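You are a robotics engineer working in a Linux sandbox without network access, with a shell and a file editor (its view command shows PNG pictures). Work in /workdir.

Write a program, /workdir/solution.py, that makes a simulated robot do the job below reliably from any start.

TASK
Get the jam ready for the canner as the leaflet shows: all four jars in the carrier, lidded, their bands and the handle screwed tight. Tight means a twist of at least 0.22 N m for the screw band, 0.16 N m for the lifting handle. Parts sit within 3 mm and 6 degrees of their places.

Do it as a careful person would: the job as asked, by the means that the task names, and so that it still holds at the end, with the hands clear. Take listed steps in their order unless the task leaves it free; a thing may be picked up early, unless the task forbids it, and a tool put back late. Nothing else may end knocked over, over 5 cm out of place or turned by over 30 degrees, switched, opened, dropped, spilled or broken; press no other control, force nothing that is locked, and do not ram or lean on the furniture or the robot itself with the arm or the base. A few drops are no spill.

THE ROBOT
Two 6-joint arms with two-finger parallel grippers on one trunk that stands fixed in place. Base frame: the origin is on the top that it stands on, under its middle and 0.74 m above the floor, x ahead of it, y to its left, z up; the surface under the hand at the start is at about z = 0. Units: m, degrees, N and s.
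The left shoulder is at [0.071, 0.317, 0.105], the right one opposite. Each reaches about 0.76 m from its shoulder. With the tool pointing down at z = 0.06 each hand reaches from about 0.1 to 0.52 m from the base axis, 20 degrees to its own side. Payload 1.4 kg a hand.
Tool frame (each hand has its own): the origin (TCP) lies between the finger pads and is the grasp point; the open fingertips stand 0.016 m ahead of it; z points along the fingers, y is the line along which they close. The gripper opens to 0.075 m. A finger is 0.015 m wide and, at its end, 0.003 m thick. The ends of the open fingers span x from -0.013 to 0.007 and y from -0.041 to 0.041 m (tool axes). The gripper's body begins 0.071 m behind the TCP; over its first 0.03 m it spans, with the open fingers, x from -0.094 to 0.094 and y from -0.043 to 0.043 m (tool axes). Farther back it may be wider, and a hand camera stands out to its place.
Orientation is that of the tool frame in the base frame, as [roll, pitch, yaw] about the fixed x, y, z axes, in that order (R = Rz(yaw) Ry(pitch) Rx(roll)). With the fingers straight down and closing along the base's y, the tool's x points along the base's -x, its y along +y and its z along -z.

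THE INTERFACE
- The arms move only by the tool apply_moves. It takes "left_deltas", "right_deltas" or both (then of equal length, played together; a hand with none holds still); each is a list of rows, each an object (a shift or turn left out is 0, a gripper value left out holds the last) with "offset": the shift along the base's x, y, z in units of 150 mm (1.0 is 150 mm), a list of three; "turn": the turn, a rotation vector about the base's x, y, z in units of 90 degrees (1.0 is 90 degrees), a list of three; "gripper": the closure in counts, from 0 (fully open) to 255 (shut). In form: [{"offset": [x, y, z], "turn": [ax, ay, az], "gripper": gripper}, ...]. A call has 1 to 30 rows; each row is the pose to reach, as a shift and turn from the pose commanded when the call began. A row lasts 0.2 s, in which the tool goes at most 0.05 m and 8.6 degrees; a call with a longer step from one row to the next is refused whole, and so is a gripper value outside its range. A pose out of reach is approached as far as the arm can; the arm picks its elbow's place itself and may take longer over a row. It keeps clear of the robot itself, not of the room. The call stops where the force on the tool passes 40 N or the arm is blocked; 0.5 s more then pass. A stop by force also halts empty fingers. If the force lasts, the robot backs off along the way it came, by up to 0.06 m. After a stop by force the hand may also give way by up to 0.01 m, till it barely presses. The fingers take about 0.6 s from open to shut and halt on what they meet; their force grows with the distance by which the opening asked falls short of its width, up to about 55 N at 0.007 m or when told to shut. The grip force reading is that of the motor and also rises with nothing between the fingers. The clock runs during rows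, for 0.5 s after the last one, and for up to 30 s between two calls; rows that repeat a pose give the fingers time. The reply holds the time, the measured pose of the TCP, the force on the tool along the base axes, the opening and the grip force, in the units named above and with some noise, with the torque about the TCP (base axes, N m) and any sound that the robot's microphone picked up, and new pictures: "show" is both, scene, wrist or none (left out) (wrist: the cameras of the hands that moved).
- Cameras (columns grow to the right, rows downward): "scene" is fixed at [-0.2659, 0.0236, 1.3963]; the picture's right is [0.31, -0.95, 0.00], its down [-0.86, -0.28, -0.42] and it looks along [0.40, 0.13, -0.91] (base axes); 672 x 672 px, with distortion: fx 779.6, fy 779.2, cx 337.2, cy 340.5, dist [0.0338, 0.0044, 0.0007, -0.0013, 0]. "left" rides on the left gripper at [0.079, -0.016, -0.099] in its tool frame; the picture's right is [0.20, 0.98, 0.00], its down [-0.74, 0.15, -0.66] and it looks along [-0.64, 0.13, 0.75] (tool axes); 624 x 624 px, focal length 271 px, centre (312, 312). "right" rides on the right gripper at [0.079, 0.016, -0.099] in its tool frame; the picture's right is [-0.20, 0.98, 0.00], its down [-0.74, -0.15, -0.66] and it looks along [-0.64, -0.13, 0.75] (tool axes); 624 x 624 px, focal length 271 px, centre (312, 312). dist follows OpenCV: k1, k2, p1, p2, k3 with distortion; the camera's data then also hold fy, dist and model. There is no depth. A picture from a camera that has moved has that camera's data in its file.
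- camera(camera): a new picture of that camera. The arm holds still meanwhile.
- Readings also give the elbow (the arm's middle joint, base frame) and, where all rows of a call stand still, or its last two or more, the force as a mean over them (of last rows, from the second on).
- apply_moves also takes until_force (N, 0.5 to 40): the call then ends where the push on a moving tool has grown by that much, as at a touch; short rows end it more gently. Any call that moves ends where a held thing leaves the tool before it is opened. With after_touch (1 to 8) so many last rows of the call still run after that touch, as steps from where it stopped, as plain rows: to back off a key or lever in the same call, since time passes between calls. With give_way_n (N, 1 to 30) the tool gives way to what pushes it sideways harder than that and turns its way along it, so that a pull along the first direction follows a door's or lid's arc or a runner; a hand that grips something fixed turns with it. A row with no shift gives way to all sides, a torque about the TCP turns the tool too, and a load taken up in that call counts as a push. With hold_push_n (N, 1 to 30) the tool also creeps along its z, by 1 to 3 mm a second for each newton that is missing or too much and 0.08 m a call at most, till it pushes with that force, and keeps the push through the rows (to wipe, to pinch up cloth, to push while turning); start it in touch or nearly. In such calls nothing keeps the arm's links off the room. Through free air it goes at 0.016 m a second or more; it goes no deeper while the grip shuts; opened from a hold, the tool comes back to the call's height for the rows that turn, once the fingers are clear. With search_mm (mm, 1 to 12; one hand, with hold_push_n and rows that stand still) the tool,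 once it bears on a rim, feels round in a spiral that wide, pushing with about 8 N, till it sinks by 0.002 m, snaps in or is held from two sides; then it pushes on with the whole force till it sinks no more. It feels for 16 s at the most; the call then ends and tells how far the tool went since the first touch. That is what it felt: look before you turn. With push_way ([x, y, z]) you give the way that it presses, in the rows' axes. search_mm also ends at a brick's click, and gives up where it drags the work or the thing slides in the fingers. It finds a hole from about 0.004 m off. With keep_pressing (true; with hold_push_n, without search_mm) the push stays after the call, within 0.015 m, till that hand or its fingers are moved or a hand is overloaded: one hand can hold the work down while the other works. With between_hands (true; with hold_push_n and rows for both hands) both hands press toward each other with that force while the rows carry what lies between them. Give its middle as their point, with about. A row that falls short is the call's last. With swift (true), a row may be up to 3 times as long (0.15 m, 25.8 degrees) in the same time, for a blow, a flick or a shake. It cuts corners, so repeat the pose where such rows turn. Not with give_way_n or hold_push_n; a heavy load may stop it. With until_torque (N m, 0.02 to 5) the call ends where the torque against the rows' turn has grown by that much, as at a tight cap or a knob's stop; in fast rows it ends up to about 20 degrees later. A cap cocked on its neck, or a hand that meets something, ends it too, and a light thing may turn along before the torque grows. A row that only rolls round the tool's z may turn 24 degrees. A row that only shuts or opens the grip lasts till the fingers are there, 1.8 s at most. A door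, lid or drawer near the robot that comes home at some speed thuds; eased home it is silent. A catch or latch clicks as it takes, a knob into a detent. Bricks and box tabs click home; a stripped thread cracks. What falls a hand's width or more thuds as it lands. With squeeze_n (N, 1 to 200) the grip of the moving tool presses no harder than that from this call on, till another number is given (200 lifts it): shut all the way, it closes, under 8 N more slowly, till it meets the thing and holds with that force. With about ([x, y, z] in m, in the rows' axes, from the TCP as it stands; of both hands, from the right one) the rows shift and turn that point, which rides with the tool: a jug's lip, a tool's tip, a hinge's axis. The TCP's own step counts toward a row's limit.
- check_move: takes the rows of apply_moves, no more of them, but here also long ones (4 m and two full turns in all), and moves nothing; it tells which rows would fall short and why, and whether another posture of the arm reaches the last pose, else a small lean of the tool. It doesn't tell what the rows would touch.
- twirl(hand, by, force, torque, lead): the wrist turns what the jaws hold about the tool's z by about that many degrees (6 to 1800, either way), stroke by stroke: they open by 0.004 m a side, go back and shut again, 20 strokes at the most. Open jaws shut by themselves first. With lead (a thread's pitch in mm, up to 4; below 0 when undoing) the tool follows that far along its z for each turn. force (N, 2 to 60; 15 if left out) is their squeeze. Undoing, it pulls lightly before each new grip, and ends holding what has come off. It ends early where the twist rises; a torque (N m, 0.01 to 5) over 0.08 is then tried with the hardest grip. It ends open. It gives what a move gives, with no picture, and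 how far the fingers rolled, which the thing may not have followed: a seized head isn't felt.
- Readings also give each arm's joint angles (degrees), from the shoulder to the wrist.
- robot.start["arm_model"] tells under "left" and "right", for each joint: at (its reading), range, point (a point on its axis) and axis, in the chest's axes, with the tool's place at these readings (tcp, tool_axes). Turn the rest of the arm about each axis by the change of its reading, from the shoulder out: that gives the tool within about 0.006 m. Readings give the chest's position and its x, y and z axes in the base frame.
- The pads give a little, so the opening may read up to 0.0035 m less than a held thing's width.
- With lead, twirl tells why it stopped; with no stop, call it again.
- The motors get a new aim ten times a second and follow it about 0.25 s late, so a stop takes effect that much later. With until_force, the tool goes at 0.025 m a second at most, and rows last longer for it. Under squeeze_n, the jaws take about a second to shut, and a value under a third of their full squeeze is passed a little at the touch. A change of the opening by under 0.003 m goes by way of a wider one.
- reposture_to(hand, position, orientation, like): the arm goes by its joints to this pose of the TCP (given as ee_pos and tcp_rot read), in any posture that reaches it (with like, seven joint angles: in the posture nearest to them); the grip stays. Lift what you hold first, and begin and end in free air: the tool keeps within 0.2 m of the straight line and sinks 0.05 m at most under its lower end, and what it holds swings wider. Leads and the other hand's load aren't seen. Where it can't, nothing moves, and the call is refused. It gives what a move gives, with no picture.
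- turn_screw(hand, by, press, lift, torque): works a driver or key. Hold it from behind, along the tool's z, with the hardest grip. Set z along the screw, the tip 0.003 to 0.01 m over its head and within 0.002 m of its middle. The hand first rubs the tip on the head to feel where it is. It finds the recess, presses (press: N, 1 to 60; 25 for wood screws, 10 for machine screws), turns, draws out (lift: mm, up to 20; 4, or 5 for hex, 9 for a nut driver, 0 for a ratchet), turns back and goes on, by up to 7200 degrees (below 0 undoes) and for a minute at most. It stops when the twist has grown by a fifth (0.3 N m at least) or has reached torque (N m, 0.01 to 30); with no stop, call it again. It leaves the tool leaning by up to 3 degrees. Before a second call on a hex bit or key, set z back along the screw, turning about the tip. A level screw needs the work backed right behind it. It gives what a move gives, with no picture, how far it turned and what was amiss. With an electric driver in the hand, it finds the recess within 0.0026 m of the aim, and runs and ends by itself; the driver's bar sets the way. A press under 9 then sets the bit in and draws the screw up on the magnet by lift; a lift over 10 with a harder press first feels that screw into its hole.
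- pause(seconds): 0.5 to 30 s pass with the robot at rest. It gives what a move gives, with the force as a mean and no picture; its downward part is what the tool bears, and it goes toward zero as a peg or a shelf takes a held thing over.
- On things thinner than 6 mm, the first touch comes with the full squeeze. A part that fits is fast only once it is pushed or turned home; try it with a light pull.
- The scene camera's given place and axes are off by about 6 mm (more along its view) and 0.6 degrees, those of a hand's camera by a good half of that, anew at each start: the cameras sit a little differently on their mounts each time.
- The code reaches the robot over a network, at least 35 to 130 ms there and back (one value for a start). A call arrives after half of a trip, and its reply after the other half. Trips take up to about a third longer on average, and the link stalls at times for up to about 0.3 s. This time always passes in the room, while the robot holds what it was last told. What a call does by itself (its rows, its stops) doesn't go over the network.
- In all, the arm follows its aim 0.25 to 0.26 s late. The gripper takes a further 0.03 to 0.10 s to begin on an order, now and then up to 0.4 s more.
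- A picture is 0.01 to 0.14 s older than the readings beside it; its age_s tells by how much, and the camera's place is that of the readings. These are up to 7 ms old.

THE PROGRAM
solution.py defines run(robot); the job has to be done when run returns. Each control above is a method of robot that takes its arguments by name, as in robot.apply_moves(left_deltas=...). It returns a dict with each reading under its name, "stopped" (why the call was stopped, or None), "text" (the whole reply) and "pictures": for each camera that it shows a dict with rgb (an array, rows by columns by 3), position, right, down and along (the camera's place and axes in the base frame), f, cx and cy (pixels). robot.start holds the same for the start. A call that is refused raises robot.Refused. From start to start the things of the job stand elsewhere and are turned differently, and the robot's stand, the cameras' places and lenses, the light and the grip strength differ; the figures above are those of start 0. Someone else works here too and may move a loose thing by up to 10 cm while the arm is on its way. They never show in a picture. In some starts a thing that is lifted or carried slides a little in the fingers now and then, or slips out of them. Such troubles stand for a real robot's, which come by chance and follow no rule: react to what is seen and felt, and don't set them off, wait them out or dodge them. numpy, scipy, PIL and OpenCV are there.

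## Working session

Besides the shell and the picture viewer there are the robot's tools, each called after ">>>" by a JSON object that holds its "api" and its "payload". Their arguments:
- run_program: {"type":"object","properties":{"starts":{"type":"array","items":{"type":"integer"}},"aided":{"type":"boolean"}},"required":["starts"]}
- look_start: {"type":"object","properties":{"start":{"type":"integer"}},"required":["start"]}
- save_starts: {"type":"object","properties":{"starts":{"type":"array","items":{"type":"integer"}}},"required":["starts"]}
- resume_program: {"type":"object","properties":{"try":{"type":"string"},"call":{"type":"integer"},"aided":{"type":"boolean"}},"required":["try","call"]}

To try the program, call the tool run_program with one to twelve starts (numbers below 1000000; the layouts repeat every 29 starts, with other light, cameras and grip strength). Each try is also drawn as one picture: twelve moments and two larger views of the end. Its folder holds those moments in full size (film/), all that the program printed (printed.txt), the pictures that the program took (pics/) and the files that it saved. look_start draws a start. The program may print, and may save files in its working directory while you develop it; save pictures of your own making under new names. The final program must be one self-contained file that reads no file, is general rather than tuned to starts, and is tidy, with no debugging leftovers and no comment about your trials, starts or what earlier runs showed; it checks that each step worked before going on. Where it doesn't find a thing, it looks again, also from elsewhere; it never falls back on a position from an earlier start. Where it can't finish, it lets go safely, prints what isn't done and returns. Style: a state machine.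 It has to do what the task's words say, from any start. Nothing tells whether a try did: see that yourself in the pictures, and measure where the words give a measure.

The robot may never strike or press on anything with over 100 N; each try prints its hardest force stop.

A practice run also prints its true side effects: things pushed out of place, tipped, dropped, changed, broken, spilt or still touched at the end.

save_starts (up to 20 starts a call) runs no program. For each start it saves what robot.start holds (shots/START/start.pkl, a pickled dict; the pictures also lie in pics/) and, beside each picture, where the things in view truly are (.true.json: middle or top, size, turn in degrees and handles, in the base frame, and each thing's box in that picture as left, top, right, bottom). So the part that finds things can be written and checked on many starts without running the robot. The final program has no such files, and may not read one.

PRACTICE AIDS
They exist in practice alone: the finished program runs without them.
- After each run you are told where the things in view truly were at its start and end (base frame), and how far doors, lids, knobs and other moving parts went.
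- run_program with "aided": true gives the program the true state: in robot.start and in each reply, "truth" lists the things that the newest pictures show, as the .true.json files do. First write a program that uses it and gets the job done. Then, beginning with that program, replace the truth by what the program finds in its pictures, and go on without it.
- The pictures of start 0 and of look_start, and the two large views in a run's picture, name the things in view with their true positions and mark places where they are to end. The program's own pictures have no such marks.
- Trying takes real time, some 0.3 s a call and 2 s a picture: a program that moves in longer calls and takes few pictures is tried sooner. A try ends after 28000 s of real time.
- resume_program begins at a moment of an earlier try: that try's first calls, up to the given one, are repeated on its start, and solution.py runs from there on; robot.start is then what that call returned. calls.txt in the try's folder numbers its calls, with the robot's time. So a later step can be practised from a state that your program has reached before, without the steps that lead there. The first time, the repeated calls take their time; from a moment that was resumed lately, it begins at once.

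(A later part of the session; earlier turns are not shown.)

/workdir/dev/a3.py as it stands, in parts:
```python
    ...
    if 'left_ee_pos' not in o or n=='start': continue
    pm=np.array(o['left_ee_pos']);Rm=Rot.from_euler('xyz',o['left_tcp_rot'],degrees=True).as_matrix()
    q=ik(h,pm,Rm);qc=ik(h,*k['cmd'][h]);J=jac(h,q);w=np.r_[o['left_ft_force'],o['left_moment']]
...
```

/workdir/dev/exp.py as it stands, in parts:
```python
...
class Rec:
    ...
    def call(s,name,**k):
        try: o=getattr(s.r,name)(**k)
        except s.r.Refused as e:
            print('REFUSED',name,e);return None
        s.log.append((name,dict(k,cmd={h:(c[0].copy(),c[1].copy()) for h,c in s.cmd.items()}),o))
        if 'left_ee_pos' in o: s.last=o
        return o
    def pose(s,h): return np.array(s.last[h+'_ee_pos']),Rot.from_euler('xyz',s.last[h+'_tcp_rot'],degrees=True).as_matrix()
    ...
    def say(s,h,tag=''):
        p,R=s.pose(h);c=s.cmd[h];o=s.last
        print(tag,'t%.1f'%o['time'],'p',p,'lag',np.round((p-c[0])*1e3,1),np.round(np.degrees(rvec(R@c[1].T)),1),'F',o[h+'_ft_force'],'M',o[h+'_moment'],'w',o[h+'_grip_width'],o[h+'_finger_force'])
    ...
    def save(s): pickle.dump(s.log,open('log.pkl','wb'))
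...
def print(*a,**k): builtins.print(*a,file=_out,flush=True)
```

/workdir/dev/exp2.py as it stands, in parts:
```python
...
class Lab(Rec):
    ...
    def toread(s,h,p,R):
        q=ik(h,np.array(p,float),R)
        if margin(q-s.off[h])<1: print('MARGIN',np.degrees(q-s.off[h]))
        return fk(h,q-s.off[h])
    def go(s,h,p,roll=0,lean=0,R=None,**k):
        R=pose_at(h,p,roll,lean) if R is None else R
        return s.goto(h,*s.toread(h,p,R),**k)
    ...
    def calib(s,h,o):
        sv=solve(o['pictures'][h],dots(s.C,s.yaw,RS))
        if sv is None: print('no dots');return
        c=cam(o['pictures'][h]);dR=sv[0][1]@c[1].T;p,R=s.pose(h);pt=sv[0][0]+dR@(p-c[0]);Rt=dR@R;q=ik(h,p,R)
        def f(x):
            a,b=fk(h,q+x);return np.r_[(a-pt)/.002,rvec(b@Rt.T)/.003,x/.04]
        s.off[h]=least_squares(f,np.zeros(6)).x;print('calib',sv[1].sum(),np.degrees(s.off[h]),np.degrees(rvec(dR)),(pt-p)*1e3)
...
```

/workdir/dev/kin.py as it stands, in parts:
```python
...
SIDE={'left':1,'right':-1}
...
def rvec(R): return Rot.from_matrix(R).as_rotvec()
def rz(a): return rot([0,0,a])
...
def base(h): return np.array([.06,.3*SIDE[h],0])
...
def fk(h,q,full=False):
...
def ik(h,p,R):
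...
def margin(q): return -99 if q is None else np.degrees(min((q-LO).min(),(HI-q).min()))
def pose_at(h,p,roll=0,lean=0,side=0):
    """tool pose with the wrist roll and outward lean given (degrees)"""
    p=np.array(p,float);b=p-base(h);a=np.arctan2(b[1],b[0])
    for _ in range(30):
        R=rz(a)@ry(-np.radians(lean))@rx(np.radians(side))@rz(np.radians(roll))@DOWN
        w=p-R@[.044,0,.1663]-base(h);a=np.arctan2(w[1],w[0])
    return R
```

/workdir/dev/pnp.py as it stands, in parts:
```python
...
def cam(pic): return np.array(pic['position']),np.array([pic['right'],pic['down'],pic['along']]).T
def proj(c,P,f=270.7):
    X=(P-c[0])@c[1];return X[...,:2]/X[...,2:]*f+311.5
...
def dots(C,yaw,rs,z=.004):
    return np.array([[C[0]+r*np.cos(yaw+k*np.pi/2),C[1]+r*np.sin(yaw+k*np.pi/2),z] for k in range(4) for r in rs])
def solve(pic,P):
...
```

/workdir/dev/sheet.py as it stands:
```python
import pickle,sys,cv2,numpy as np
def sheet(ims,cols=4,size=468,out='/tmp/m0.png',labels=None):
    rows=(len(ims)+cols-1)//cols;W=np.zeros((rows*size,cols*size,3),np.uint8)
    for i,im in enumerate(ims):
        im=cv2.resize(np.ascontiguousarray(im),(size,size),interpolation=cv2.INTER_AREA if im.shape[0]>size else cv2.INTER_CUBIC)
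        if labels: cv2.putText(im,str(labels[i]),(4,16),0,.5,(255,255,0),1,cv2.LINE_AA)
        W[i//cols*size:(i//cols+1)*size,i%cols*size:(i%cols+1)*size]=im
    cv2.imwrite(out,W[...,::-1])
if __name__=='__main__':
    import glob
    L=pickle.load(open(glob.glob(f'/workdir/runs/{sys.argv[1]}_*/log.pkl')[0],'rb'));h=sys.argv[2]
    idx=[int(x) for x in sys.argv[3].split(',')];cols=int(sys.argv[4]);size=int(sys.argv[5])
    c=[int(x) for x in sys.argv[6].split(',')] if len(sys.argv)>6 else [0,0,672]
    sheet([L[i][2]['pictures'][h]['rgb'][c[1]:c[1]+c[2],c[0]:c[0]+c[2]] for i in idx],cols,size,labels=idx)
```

View /tmp/m0.png

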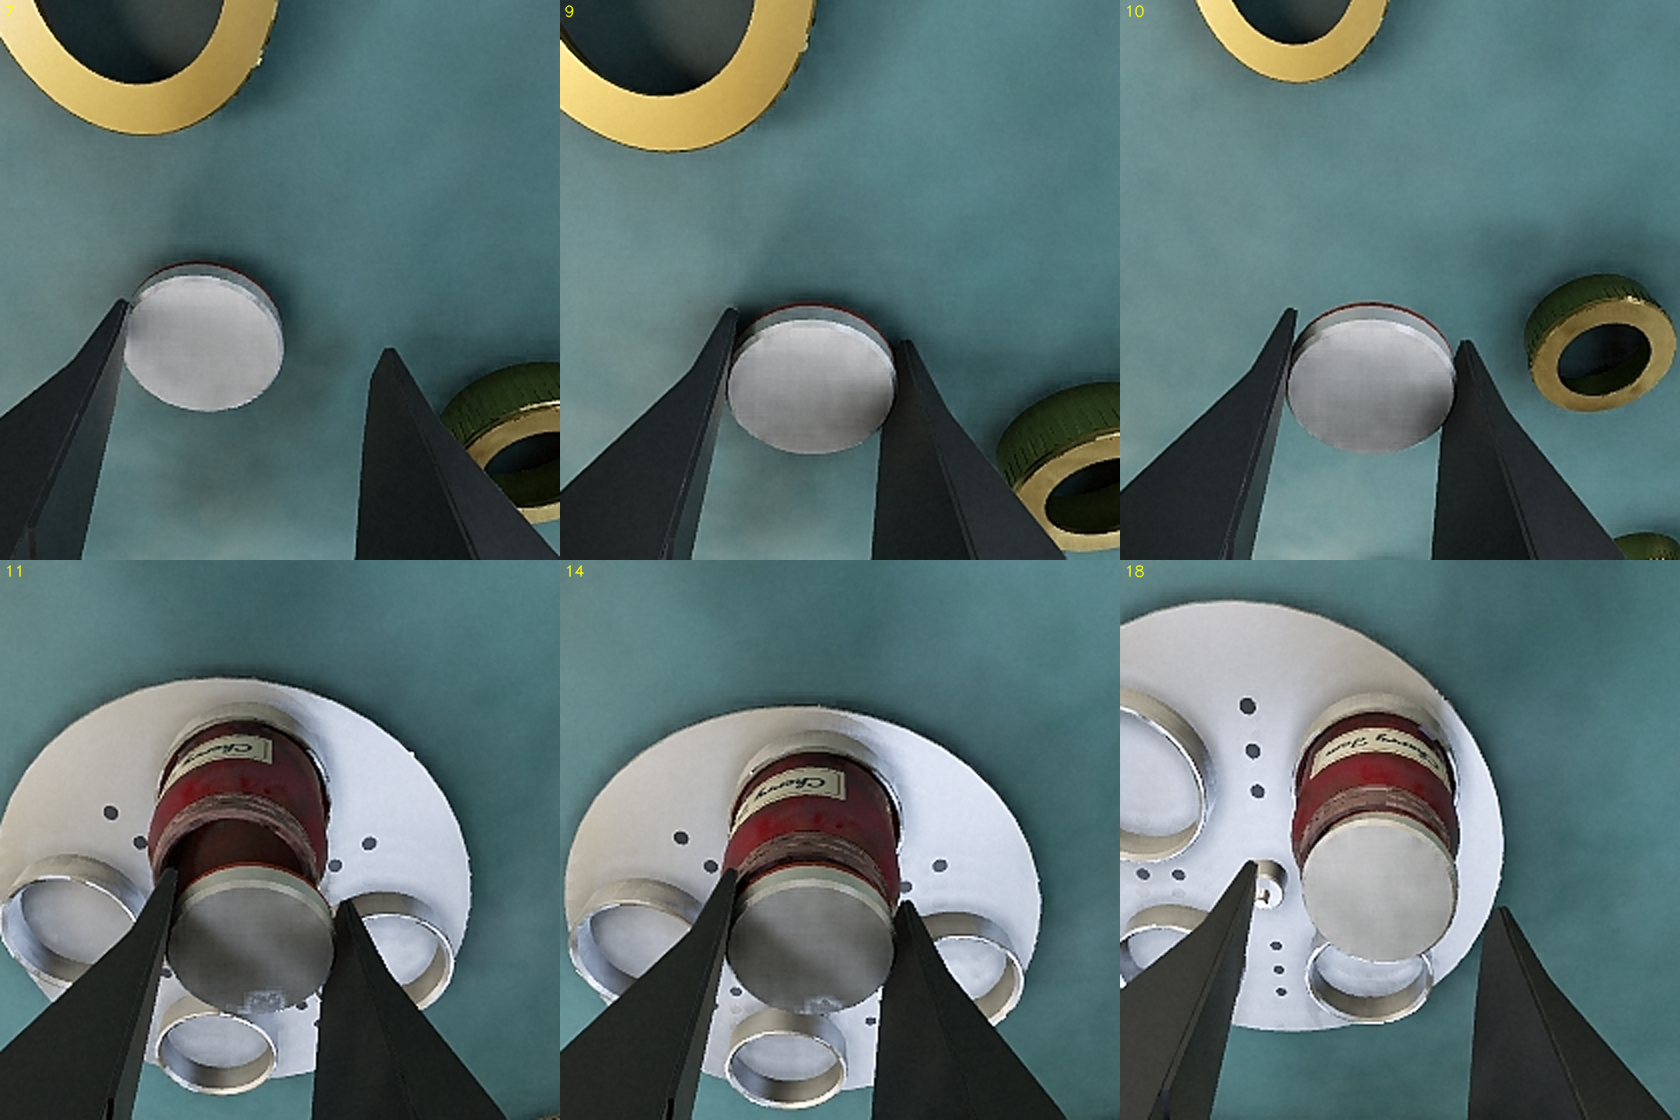

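```bash
cd /workdir/dev; cat >> exp2.py <<'EOF'
    def repost(s,h,p=None,R=None):
        if p is None: p,R=s.pose(h)
        t=s.last['time']
        o=s.call('reposture_to',hand=h,position=list(map(float,p)),orientation=list(map(float,Rot.from_matrix(R).as_euler('xyz',degrees=True))),like=s.last[h+'_joint angles'])
        if o: s.cmd[h]=(np.array(p,float),R)
        return o
    def extra(s): return [l for l in s.last['text'].split('\n') if not l.startswith(('left_','right_','chest','time','left joints','right joints'))]
EOF
cat > e4.py <<'EOF'
def run(robot):
    r=Lab(robot);h='left'
    try:
        o=r.go(h,r.C+[0,0,.11],show='wrist');r.calib(h,o);r.say(h)
        r.repost(h);r.say(h,'repost');print(r.extra())
        r.repost(h,*r.toread(h,r.C+[0,0,.12],pose_at(h,r.C+[0,0,.12],0,10)));r.say(h,'repost');print(r.extra())
        def side(P,d,z,lean=45):
            u=(P-base(h))*[1,1,0];u/=np.linalg.norm(u)
            r.go(h,P+u*d+[0,0,.17],lean=lean)
            r.go(h,P+u*d+[0,0,z],lean=lean,show='wrist');r.say(h,'side')
            r.go(h,P+u*d+[0,0,.17],lean=lean)
        side(r.C,.0,.06)
        side(np.array([.569,.393,0]),-.05,.07)
        side(np.array([.458,.004,0]),.03,.035)
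        side(np.array([.334,-.124,0]),.035,.04)
        r.go(h,[.25,.3,.22],lean=30)
        side(np.array([.22,.592,0]),.0,.10,40)
    finally: r.save()
EOF
cat kin.py exp.py pnp_core.py exp2.py e4.py > ../solution.py
```

```text
(no output)
```

>>> {"api": "run_program", "payload": {"starts": [2], "aided": true}}

```text
start 2: the program ran to its end; ended at 28 s after 19 calls; force stops 0; side effects: none; picture: runs/006_start2/film.png
truly, at the start (base frame, m): jar carrier middle [0.387, 0.202, 0.013], turned -93.0 degrees; jam jar middle [0.171, 0.24, 0.035], turned -83.0 degrees; jar lid middle [0.24, -0.074, 0.008], turned 85.0 degrees; jam jar middle [0.205, 0.419, 0.035], turned 110.0 degrees; jar lid middle [0.228, -0.307, 0.008], turned -157.0 degrees; jam jar middle [0.31, 0.426, 0.035], turned -21.0 degrees; jar lid middle [0.453, -0.074, 0.008], turned 14.0 degrees; jam jar middle [0.22, 0.592, 0.035], turned 156.0 degrees; jar lid middle [0.458, 0.004, 0.008], turned 11.0 degrees; screw band middle [0.334, -0.124, 0.011], turned 158.0 degrees; screw band middle [0.299, -0.253, 0.011], turned -90.0 degrees; screw band middle [0.243, 0.008, 0.011], turned -69.0 degrees; screw band middle [0.379, -0.288, 0.011], turned 154.0 degrees; lifting handle middle [0.569, 0.393, 0.062], turned 81.0 degrees; handle holder middle [0.323, 0.59, 0.014], turned -90.0 degrees; leaflet middle [0.694, 0.129, 0.133], turned -95.0 degrees
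truly, at the end (base frame, m): jar carrier middle [0.387, 0.202, 0.013], turned -93.0 degrees; jam jar middle [0.171, 0.24, 0.035], turned -83.0 degrees; jar lid middle [0.24, -0.074, 0.008], turned 85.0 degrees; jar lid middle [0.228, -0.307, 0.008], turned -157.0 degrees; jam jar middle [0.31, 0.426, 0.035], turned -21.0 degrees; jar lid middle [0.453, -0.074, 0.008], turned 14.0 degrees; jam jar middle [0.22, 0.592, 0.035], turned 156.0 degrees; jar lid middle [0.458, 0.004, 0.008], turned 11.0 degrees; screw band middle [0.334, -0.124, 0.011], turned 158.0 degrees; screw band middle [0.299, -0.253, 0.011], turned -90.0 degrees; screw band middle [0.243, 0.008, 0.011], turned -69.0 degrees; screw band middle [0.379, -0.288, 0.011], turned 154.0 degrees; lifting handle middle [0.569, 0.393, 0.062], turned 81.0 degrees; handle holder middle [0.323, 0.59, 0.014], turned -90.0 degrees
```

```bash
cd /workdir/runs/006*; cut -c1-200 out.txt; cd ../../dev;  python3 -c "
import pickle
L=pickle.load(open('../runs/006_start2/log.pkl','rb'))
print([i for i,(n,k,o) in enumerate(L) if o['pictures']])"; python3 sheet.py 006 left 5,8,11,14,18 3 624 0,0,624
```

```text
calib 12 [-0.7088  2.3326 -3.5655  4.0042  0.9876 -4.2938] [ 1.652   2.4512 -5.0511] [0.4916 2.3389 4.5706]
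 t1.2 p [0.3832 0.1999 0.1128] lag [-3.8 -2.1  2.8] [-0.5  0.5  0.5] F [-1.4, 0.2, -0.3] M [0.01, 0.03, 0.04] w 0.0751 0.1
repost t2.1 p [0.3828 0.1994 0.1131] lag [-0.4 -0.5  0.3] [-0.1  0.  -0.1] F [-0.4, 0.3, -0.4] M [-0.01, 0.03, 0.03] w 0.0751 0.0
[]
repost t3.0 p [0.383  0.2002 0.1184] lag [-5.   0.5  0.8] [ 0.8  1.8 -1. ] F [2.4, -0.6, 0.8] M [-0.01, 0.02, -0.01] w 0.0751 0.0
[]
side t5.7 p [0.3739 0.2031 0.0585] lag [-9.5  2.1 -1.5] [ 0.9  2.6 -0.5] F [-0.6, -0.7, 1.0] M [0.01, 0.01, 0.02] w 0.0751 0.1
side t9.8 p [0.508  0.3799 0.076 ] lag [-9.2 -3.2  1.2] [-0.2  1.8 -0.8] F [-0.2, -1.4, 0.7] M [0.01, -0.01, -0.05] w 0.0751 0.2
side t14.9 p [ 0.476  -0.0098  0.0462] lag [-4.8  2.7  3.8] [0.9 1.3 0.7] F [-0.5, -0.4, 1.1] M [0.05, 0.01, 0.04] w 0.0751 0.1
side t19.2 p [ 0.3482 -0.148   0.0506] lag [-4.5  3.9  2.9] [1.  0.9 0.5] F [-0.4, -0.7, 1.2] M [-0.01, 0.01, 0.01] w 0.0751 0.1
side t27.1 p [0.2172 0.5807 0.0967] lag [-3.9 -9.1 -1.8] [-2.1  1.  -0.9] F [0.6, -1.0, 0.2] M [-0.05, 0.02, -0.05] w 0.0751 0.1
[0, 1, 5, 8, 11, 14, 18]
```

View /tmp/m0.png

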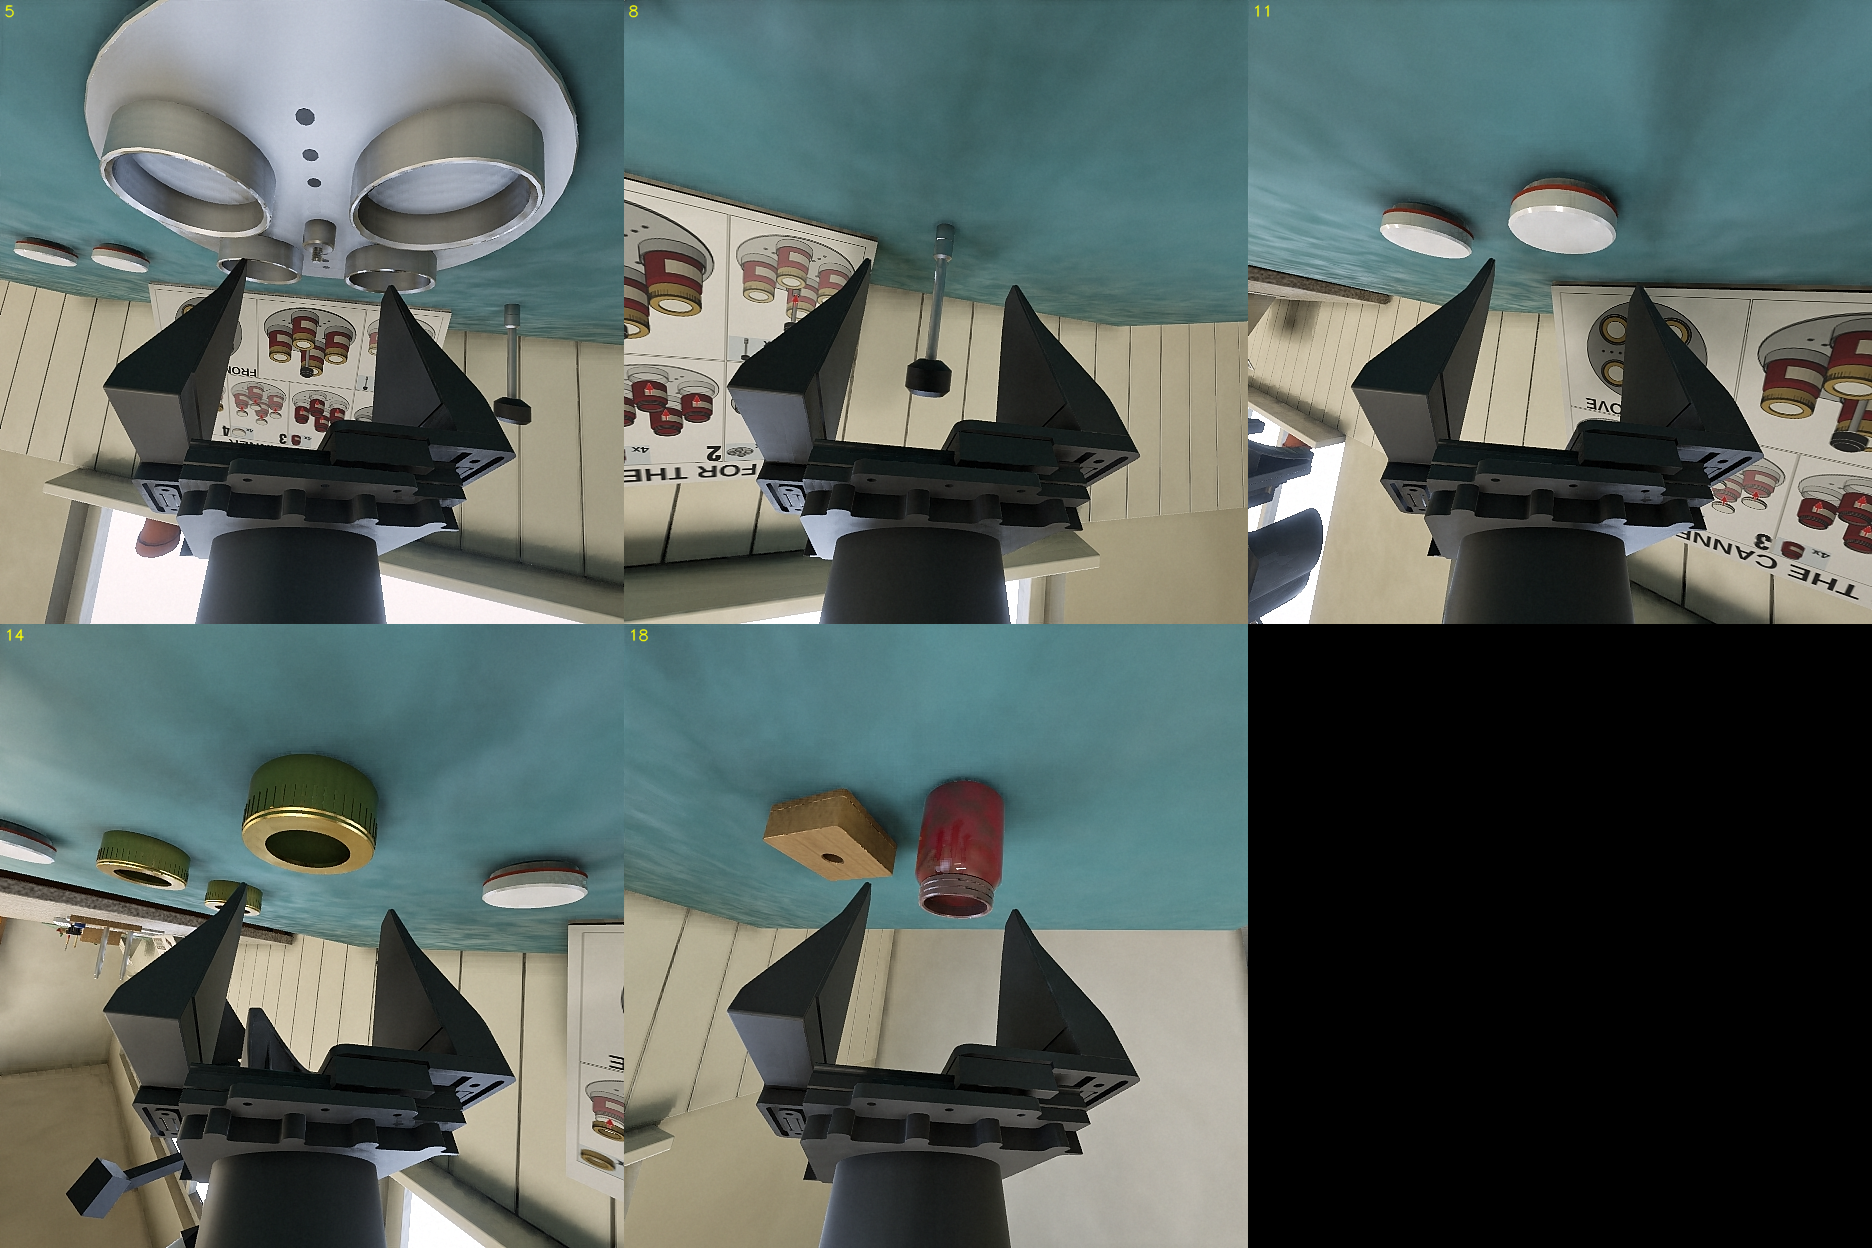

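```bash
cd /workdir/dev; cat > a4.py <<'EOF'
from pnp import *
L=pickle.load(open('../runs/006_start2/log.pkl','rb'));h='left'
off=np.radians([-0.7088,2.3326,-3.5655,4.0042,0.9876,-4.2938])
def pose(o): return np.array(o[h+'_ee_pos']),Rot.from_euler('xyz',o[h+'_tcp_rot'],degrees=True).as_matrix()
def tc(o):
    p,R=pose(o);c=cam(o['pictures'][h]);m=R.T@(c[0]-p),R.T@c[1];p2,R2=fk(h,ik(h,p,R)+off);return p2+R2@m[0],R2@m[1]
def view(i,P,w,z0,c=None):
    o=L[i][2];c=c or tc(o);u=np.r_[(P-c[0][:2]),0];u/=np.linalg.norm(u);v=np.cross(u,[0,0,1])
    n=620;a,b=np.meshgrid(np.linspace(-w/2,w/2,n),np.linspace(z0+w,z0,n))
    U=proj(c,np.r_[P,0]+a[...,None]*v+b[...,None]*[0,0,1]).astype(np.float32)
    im=cv2.remap(o['pictures'][h]['rgb'],U[...,0],U[...,1],cv2.INTER_CUBIC);im=(255*(im/255)**.75).astype(np.uint8)
    st=5 if w<.1 else 10
    for k in range(-200,200,st):
        y=int(round((z0+w-k/1e3)/w*(n-1)));x=int(round((k/1e3+w/2)/w*(n-1)))
        for xx in range(-200,200,st): cv2.circle(im,(int(round((xx/1e3+w/2)/w*(n-1))),y),1,(255,255,0),-1)
        cv2.putText(im,str(k),(0,y+4),0,.4,(255,255,255));cv2.putText(im,str(k),(x-8,n-4),0,.35,(255,255,255))
    return im
C=np.array([.387,.202]);P=dots(C,np.radians(-93),[.04,.056,.072],.005)
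s=solve(L[5][2]['pictures'][h],P);print(s and s[1].sum())
ims=[view(5,C,.05,-.01),view(8,np.array([.569,.393]),.14,-.005),view(11,np.array([.458,.004]),.06,-.02),view(14,np.array([.334,-.124]),.07,-.02),view(18,np.array([.22,.592]),.099,-.012),view(5,C+(rz(np.radians(-93+45+180))@[.07,0,0])[:2],.09,-.03)]
cv2.imwrite('/tmp/m0.png',np.vstack([np.hstack(ims[:3]),np.hstack(ims[3:])])[...,::-1])
EOF
python3 a4.py
```

```text
None
```

View /tmp/m0.png

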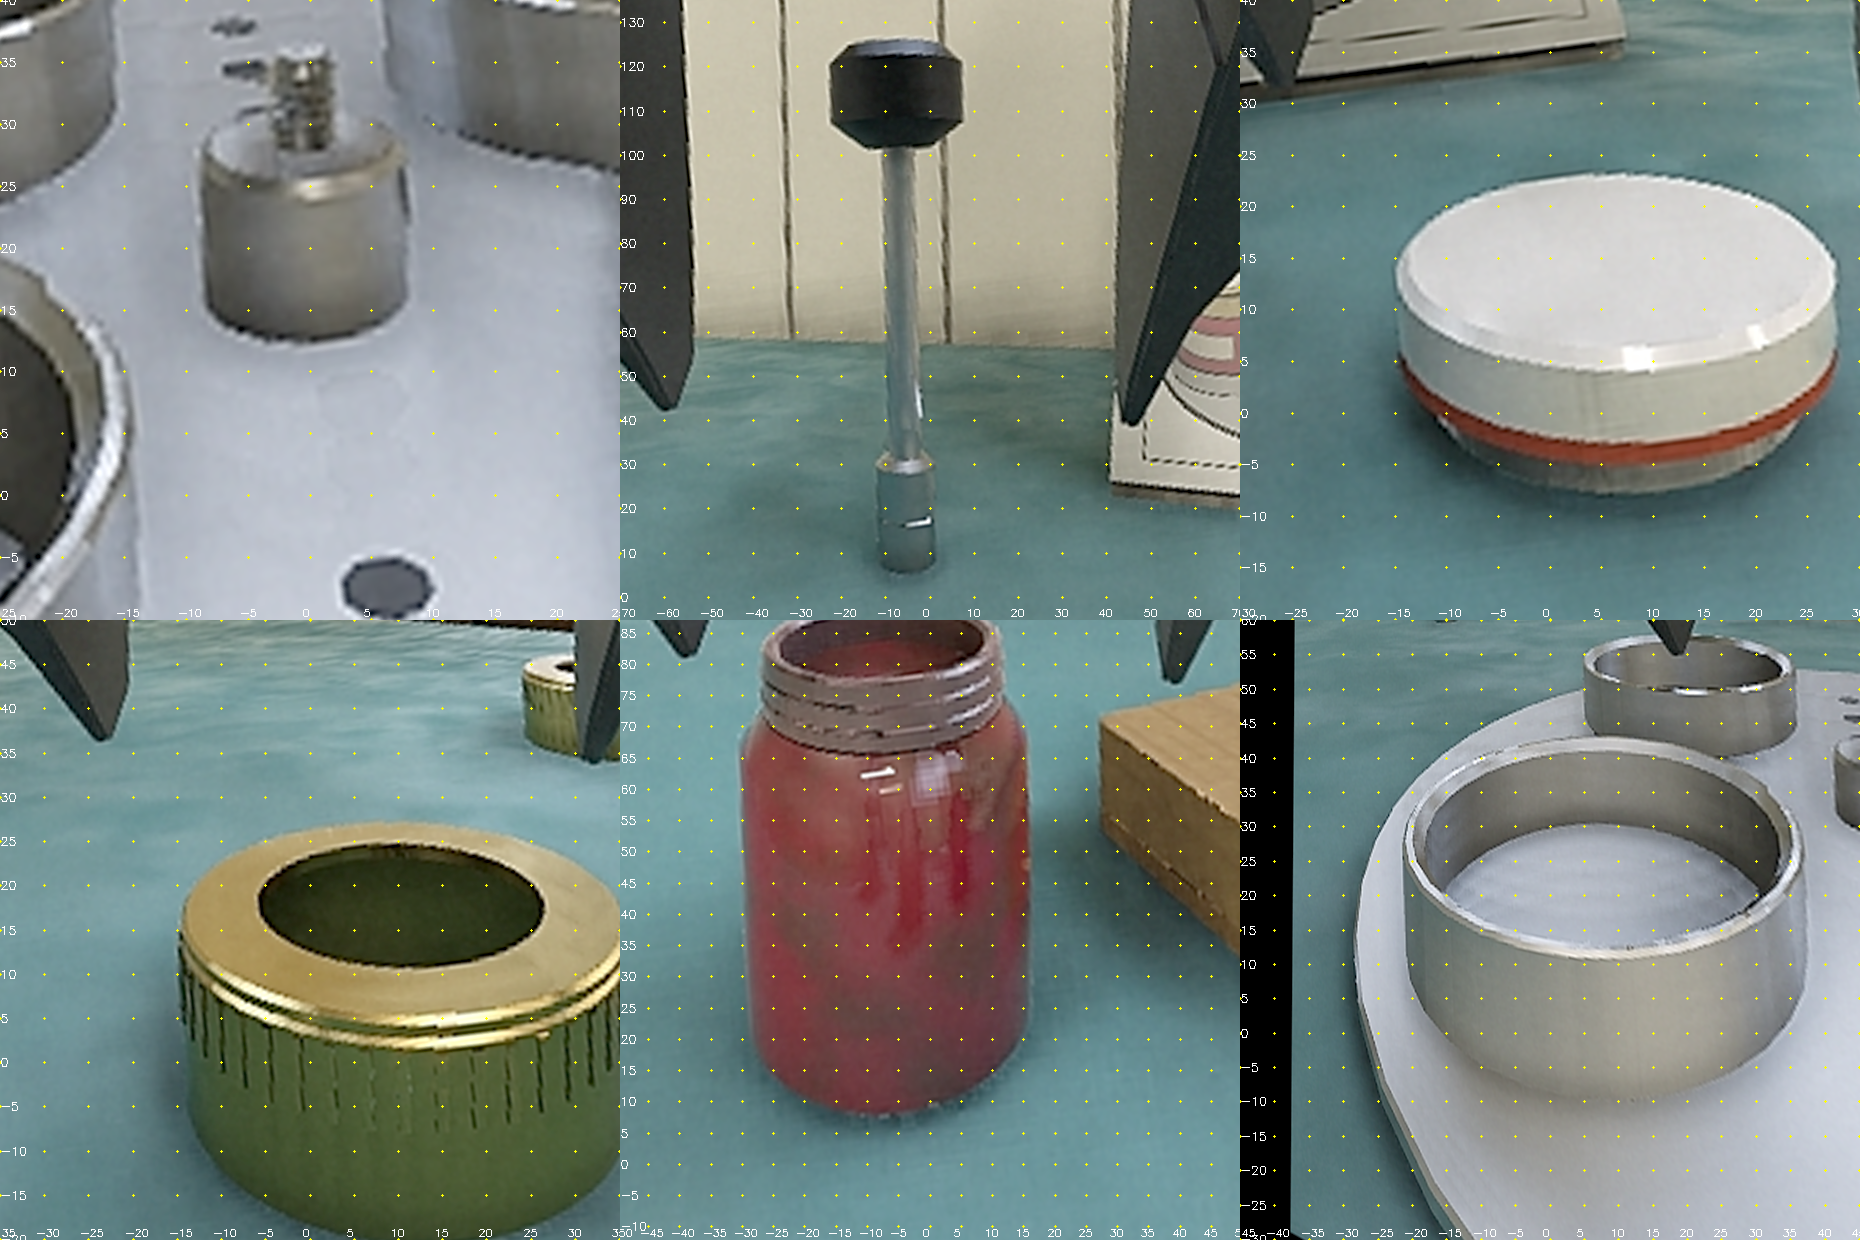

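```bash
cd /workdir/dev; cat > e5.py <<'EOF'
def run(robot):
    r=Lab(robot);h=min(SIDE,key=lambda h:np.linalg.norm(base(h)-r.C));rng=np.random.default_rng(1)
    p0,R0=r.pose(h);c=cam(robot.start['pictures'][h]);m=R0.T@(c[0]-p0),R0.T@c[1]
    def jgo(q,**k):
        q0=ik(h,*r.cmd[h]);n=int(np.abs(q-q0).max()/np.radians(4))+2;P=[fk(h,q0+(q-q0)*(i+1)/n) for i in range(n)]
        while P:
            c=r.cmd[h];part,P=P[:30],P[30:]
            r.cmd[h]=part[-1]
            r.call('apply_moves',**{h+'_deltas':[{'offset':list((p-c[0])/.15),'turn':list(rvec(R@c[1].T)/(np.pi/2))} for p,R in part]},**({} if P else k))
    try:
        r.go(h,p0+[0,0,.08],lean=20)
        Q=[]
        while len(Q)<30:
            p=r.C+[rng.uniform(-.2,.12),rng.uniform(-.2,.2),rng.uniform(.16,.24)]
            R=pose_at(h,p,rng.choice([0,rng.uniform(-110,110)]),rng.choice([0,rng.uniform(-10,45)]),rng.choice([0,0,rng.uniform(-20,20)]));q=ik(h,p,R)
            if margin(q)<3 or p[0]>.47 or np.linalg.norm(p[:2])<.2: continue
            c=(p+R@m[0],R@m[1]);u=proj(c,r.C)
            if not(120<u[0]<500 and 90<u[1]<290) or np.linalg.norm(c[0]-r.C)>.33: continue
            Q.append(q)
        while Q:
            q0=ik(h,*r.cmd[h]);Q.sort(key=lambda q:np.abs(q-q0).sum());q=Q.pop(0)
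            if min(fk(h,q0+(q-q0)*t)[0][2] for t in np.linspace(0,1,9))<.15: continue
            jgo(q,show='wrist')
        p=r.C+[0,0,.16];jgo(ik(h,p,pose_at(h,p,0,12)))
        for z,roll,lean in [(.1,0,0),(.06,0,0),(.06,60,0),(.06,100,0),(.06,-60,0),(.06,-100,0),(.07,0,30)]:
            r.go(h,r.C+[0,0,z],roll,lean,show='wrist')
    finally: r.save()
EOF
cat kin.py exp.py pnp_core.py exp2.py e5.py > ../solution.py
```

```text
(no output)
```

>>> {"api": "run_program", "payload": {"starts": [2,1,19], "aided": true}}

```text
start 2: the program ran to its end; ended at 84 s after 39 calls; force stops 0; side effects: none; picture: runs/007_start2/film.png
truly, at the start (base frame, m): jar carrier middle [0.387, 0.202, 0.013], turned -93.0 degrees; jam jar middle [0.171, 0.24, 0.035], turned -83.0 degrees; jar lid middle [0.24, -0.074, 0.008], turned 85.0 degrees; jam jar middle [0.205, 0.419, 0.035], turned 110.0 degrees; jar lid middle [0.228, -0.307, 0.008], turned -157.0 degrees; jam jar middle [0.31, 0.426, 0.035], turned -21.0 degrees; jar lid middle [0.453, -0.074, 0.008], turned 14.0 degrees; jam jar middle [0.22, 0.592, 0.035], turned 156.0 degrees; jar lid middle [0.458, 0.004, 0.008], turned 11.0 degrees; screw band middle [0.334, -0.124, 0.011], turned 158.0 degrees; screw band middle [0.299, -0.253, 0.011], turned -90.0 degrees; screw band middle [0.243, 0.008, 0.011], turned -69.0 degrees; screw band middle [0.379, -0.288, 0.011], turned 154.0 degrees; lifting handle middle [0.569, 0.393, 0.062], turned 81.0 degrees; handle holder middle [0.323, 0.59, 0.014], turned -90.0 degrees; leaflet middle [0.694, 0.129, 0.133], turned -95.0 degrees
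truly, at the end (base frame, m): jar carrier middle [0.387, 0.202, 0.013], turned -93.0 degrees; jam jar middle [0.171, 0.24, 0.035], turned -83.0 degrees; jar lid middle [0.24, -0.074, 0.008], turned 85.0 degrees; jam jar middle [0.205, 0.419, 0.035], turned 110.0 degrees; jar lid middle [0.228, -0.307, 0.008], turned -157.0 degrees; jam jar middle [0.31, 0.426, 0.035], turned -21.0 degrees; jar lid middle [0.453, -0.074, 0.008], turned 14.0 degrees; jam jar middle [0.22, 0.592, 0.035], turned 156.0 degrees; jar lid middle [0.458, 0.004, 0.008], turned 11.0 degrees; screw band middle [0.334, -0.124, 0.011], turned 158.0 degrees; screw band middle [0.299, -0.253, 0.011], turned -90.0 degrees; screw band middle [0.243, 0.008, 0.011], turned -69.0 degrees; screw band middle [0.379, -0.288, 0.011], turned 154.0 degrees; lifting handle middle [0.569, 0.393, 0.062], turned 81.0 degrees; leaflet middle [0.694, 0.129, 0.133], turned -95.0 degrees; handle holder middle [0.323, 0.59, 0.014], turned -90.0 degrees

start 1: the program ran to its end; ended at 91 s after 40 calls; force stops 0; side effects: none; picture: runs/007_start1/film.png
truly, at the start (base frame, m): jar carrier middle [0.199, 0.081, 0.013], turned 94.0 degrees; jam jar middle [0.175, 0.416, 0.035], turned -60.0 degrees; jar lid middle [0.263, -0.276, 0.008], turned 14.0 degrees; jam jar middle [0.293, 0.392, 0.035], turned -15.0 degrees; jar lid middle [0.27, -0.147, 0.008], turned 163.0 degrees; jam jar middle [0.415, 0.145, 0.035], turned 8.0 degrees; jar lid middle [0.48, -0.1, 0.008], turned 115.0 degrees; jam jar middle [0.422, 0.274, 0.035], turned -135.0 degrees; jar lid middle [0.266, -0.396, 0.008], turned 154.0 degrees; screw band middle [0.391, -0.122, 0.011], turned 80.0 degrees; screw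 band middle [0.453, -0.392, 0.011], turned -47.0 degrees; screw band middle [0.36, -0.2, 0.011], turned 87.0 degrees; screw band middle [0.193, -0.181, 0.011], turned -101.0 degrees; lifting handle middle [0.189, 0.324, 0.062], turned 79.0 degrees; handle holder middle [0.323, 0.49, 0.014], turned -90.0 degrees; leaflet middle [0.661, 0.024, 0.133], turned -93.0 degrees
truly, at the end (base frame, m): jar carrier middle [0.199, 0.081, 0.013], turned 94.0 degrees; jam jar middle [0.175, 0.416, 0.035], turned -60.0 degrees; jar lid middle [0.263, -0.276, 0.008], turned 14.0 degrees; jam jar middle [0.293, 0.392, 0.035], turned -15.0 degrees; jar lid middle [0.27, -0.147, 0.008], turned 163.0 degrees; jam jar middle [0.415, 0.145, 0.035], turned 8.0 degrees; jar lid middle [0.48, -0.1, 0.008], turned 115.0 degrees; jam jar middle [0.422, 0.274, 0.035], turned -135.0 degrees; jar lid middle [0.266, -0.396, 0.008], turned 154.0 degrees; screw band middle [0.391, -0.122, 0.011], turned 80.0 degrees; screw band middle [0.453, -0.392, 0.011], turned -47.0 degrees; screw band middle [0.36, -0.2, 0.011], turned 87.0 degrees; screw band middle [0.193, -0.181, 0.011], turned -101.0 degrees; lifting handle middle [0.189, 0.324, 0.062], turned 79.0 degrees; leaflet middle [0.661, 0.024, 0.133], turned -93.0 degrees; handle holder middle [0.323, 0.49, 0.014], turned -90.0 degrees

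start 19: the program ran to its end; ended at 91 s after 39 calls; force stops 0; side effects: none; picture: runs/007_start19/film.png
truly, at the start (base frame, m): jar carrier middle [0.281, -0.192, 0.013], turned 107.0 degrees; jam jar middle [0.267, 0.02, 0.035], turned -83.0 degrees; jar lid middle [0.444, -0.387, 0.008], turned -84.0 degrees; jam jar middle [0.407, 0.063, 0.035], turned 31.0 degrees; jar lid middle [0.144, -0.369, 0.008], turned -134.0 degrees; jam jar middle [0.134, 0.073, 0.035], turned -165.0 degrees; jar lid middle [0.308, -0.399, 0.008], turned -66.0 degrees; jam jar middle [0.226, 0.122, 0.035], turned 78.0 degrees; jar lid middle [0.163, -0.513, 0.008], turned 38.0 degrees; screw band middle [0.16, -0.666, 0.011], turned 6.0 degrees; screw band middle [0.306, -0.523, 0.011], turned 60.0 degrees; screw band middle [0.393, -0.533, 0.011], turned -108.0 degrees; screw band middle [0.338, -0.646, 0.011], turned 42.0 degrees; lifting handle middle [0.071, -0.111, 0.062], turned -78.0 degrees; handle holder middle [0.323, 0.19, 0.014], turned -90.0 degrees; leaflet middle [0.645, -0.286, 0.133], turned -75.0 degrees
truly, at the end (base frame, m): jar carrier middle [0.281, -0.192, 0.013], turned 107.0 degrees; jam jar middle [0.267, 0.02, 0.035], turned -83.0 degrees; jar lid middle [0.444, -0.387, 0.008], turned -84.0 degrees; jam jar middle [0.407, 0.063, 0.035], turned 31.0 degrees; jar lid middle [0.144, -0.369, 0.008], turned -134.0 degrees; jam jar middle [0.134, 0.073, 0.035], turned -165.0 degrees; jar lid middle [0.308, -0.399, 0.008], turned -66.0 degrees; jam jar middle [0.226, 0.122, 0.035], turned 78.0 degrees; jar lid middle [0.163, -0.513, 0.008], turned 38.0 degrees; screw band middle [0.16, -0.666, 0.011], turned 6.0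 degrees; screw band middle [0.306, -0.523, 0.011], turned 60.0 degrees; screw band middle [0.393, -0.533, 0.011], turned -108.0 degrees; screw band middle [0.338, -0.646, 0.011], turned 42.0 degrees; lifting handle middle [0.071, -0.111, 0.062], turned -78.0 degrees; handle holder middle [0.323, 0.19, 0.014], turned -90.0 degrees; leaflet middle [0.645, -0.286, 0.133], turned -75.0 degrees
```

```bash
ls /workdir/runs; cat /workdir/runs/00[789]*/out.txt
```

```text
003_start2
004_start2
005_start2
006_start2
007_start1
007_start19
007_start2
```

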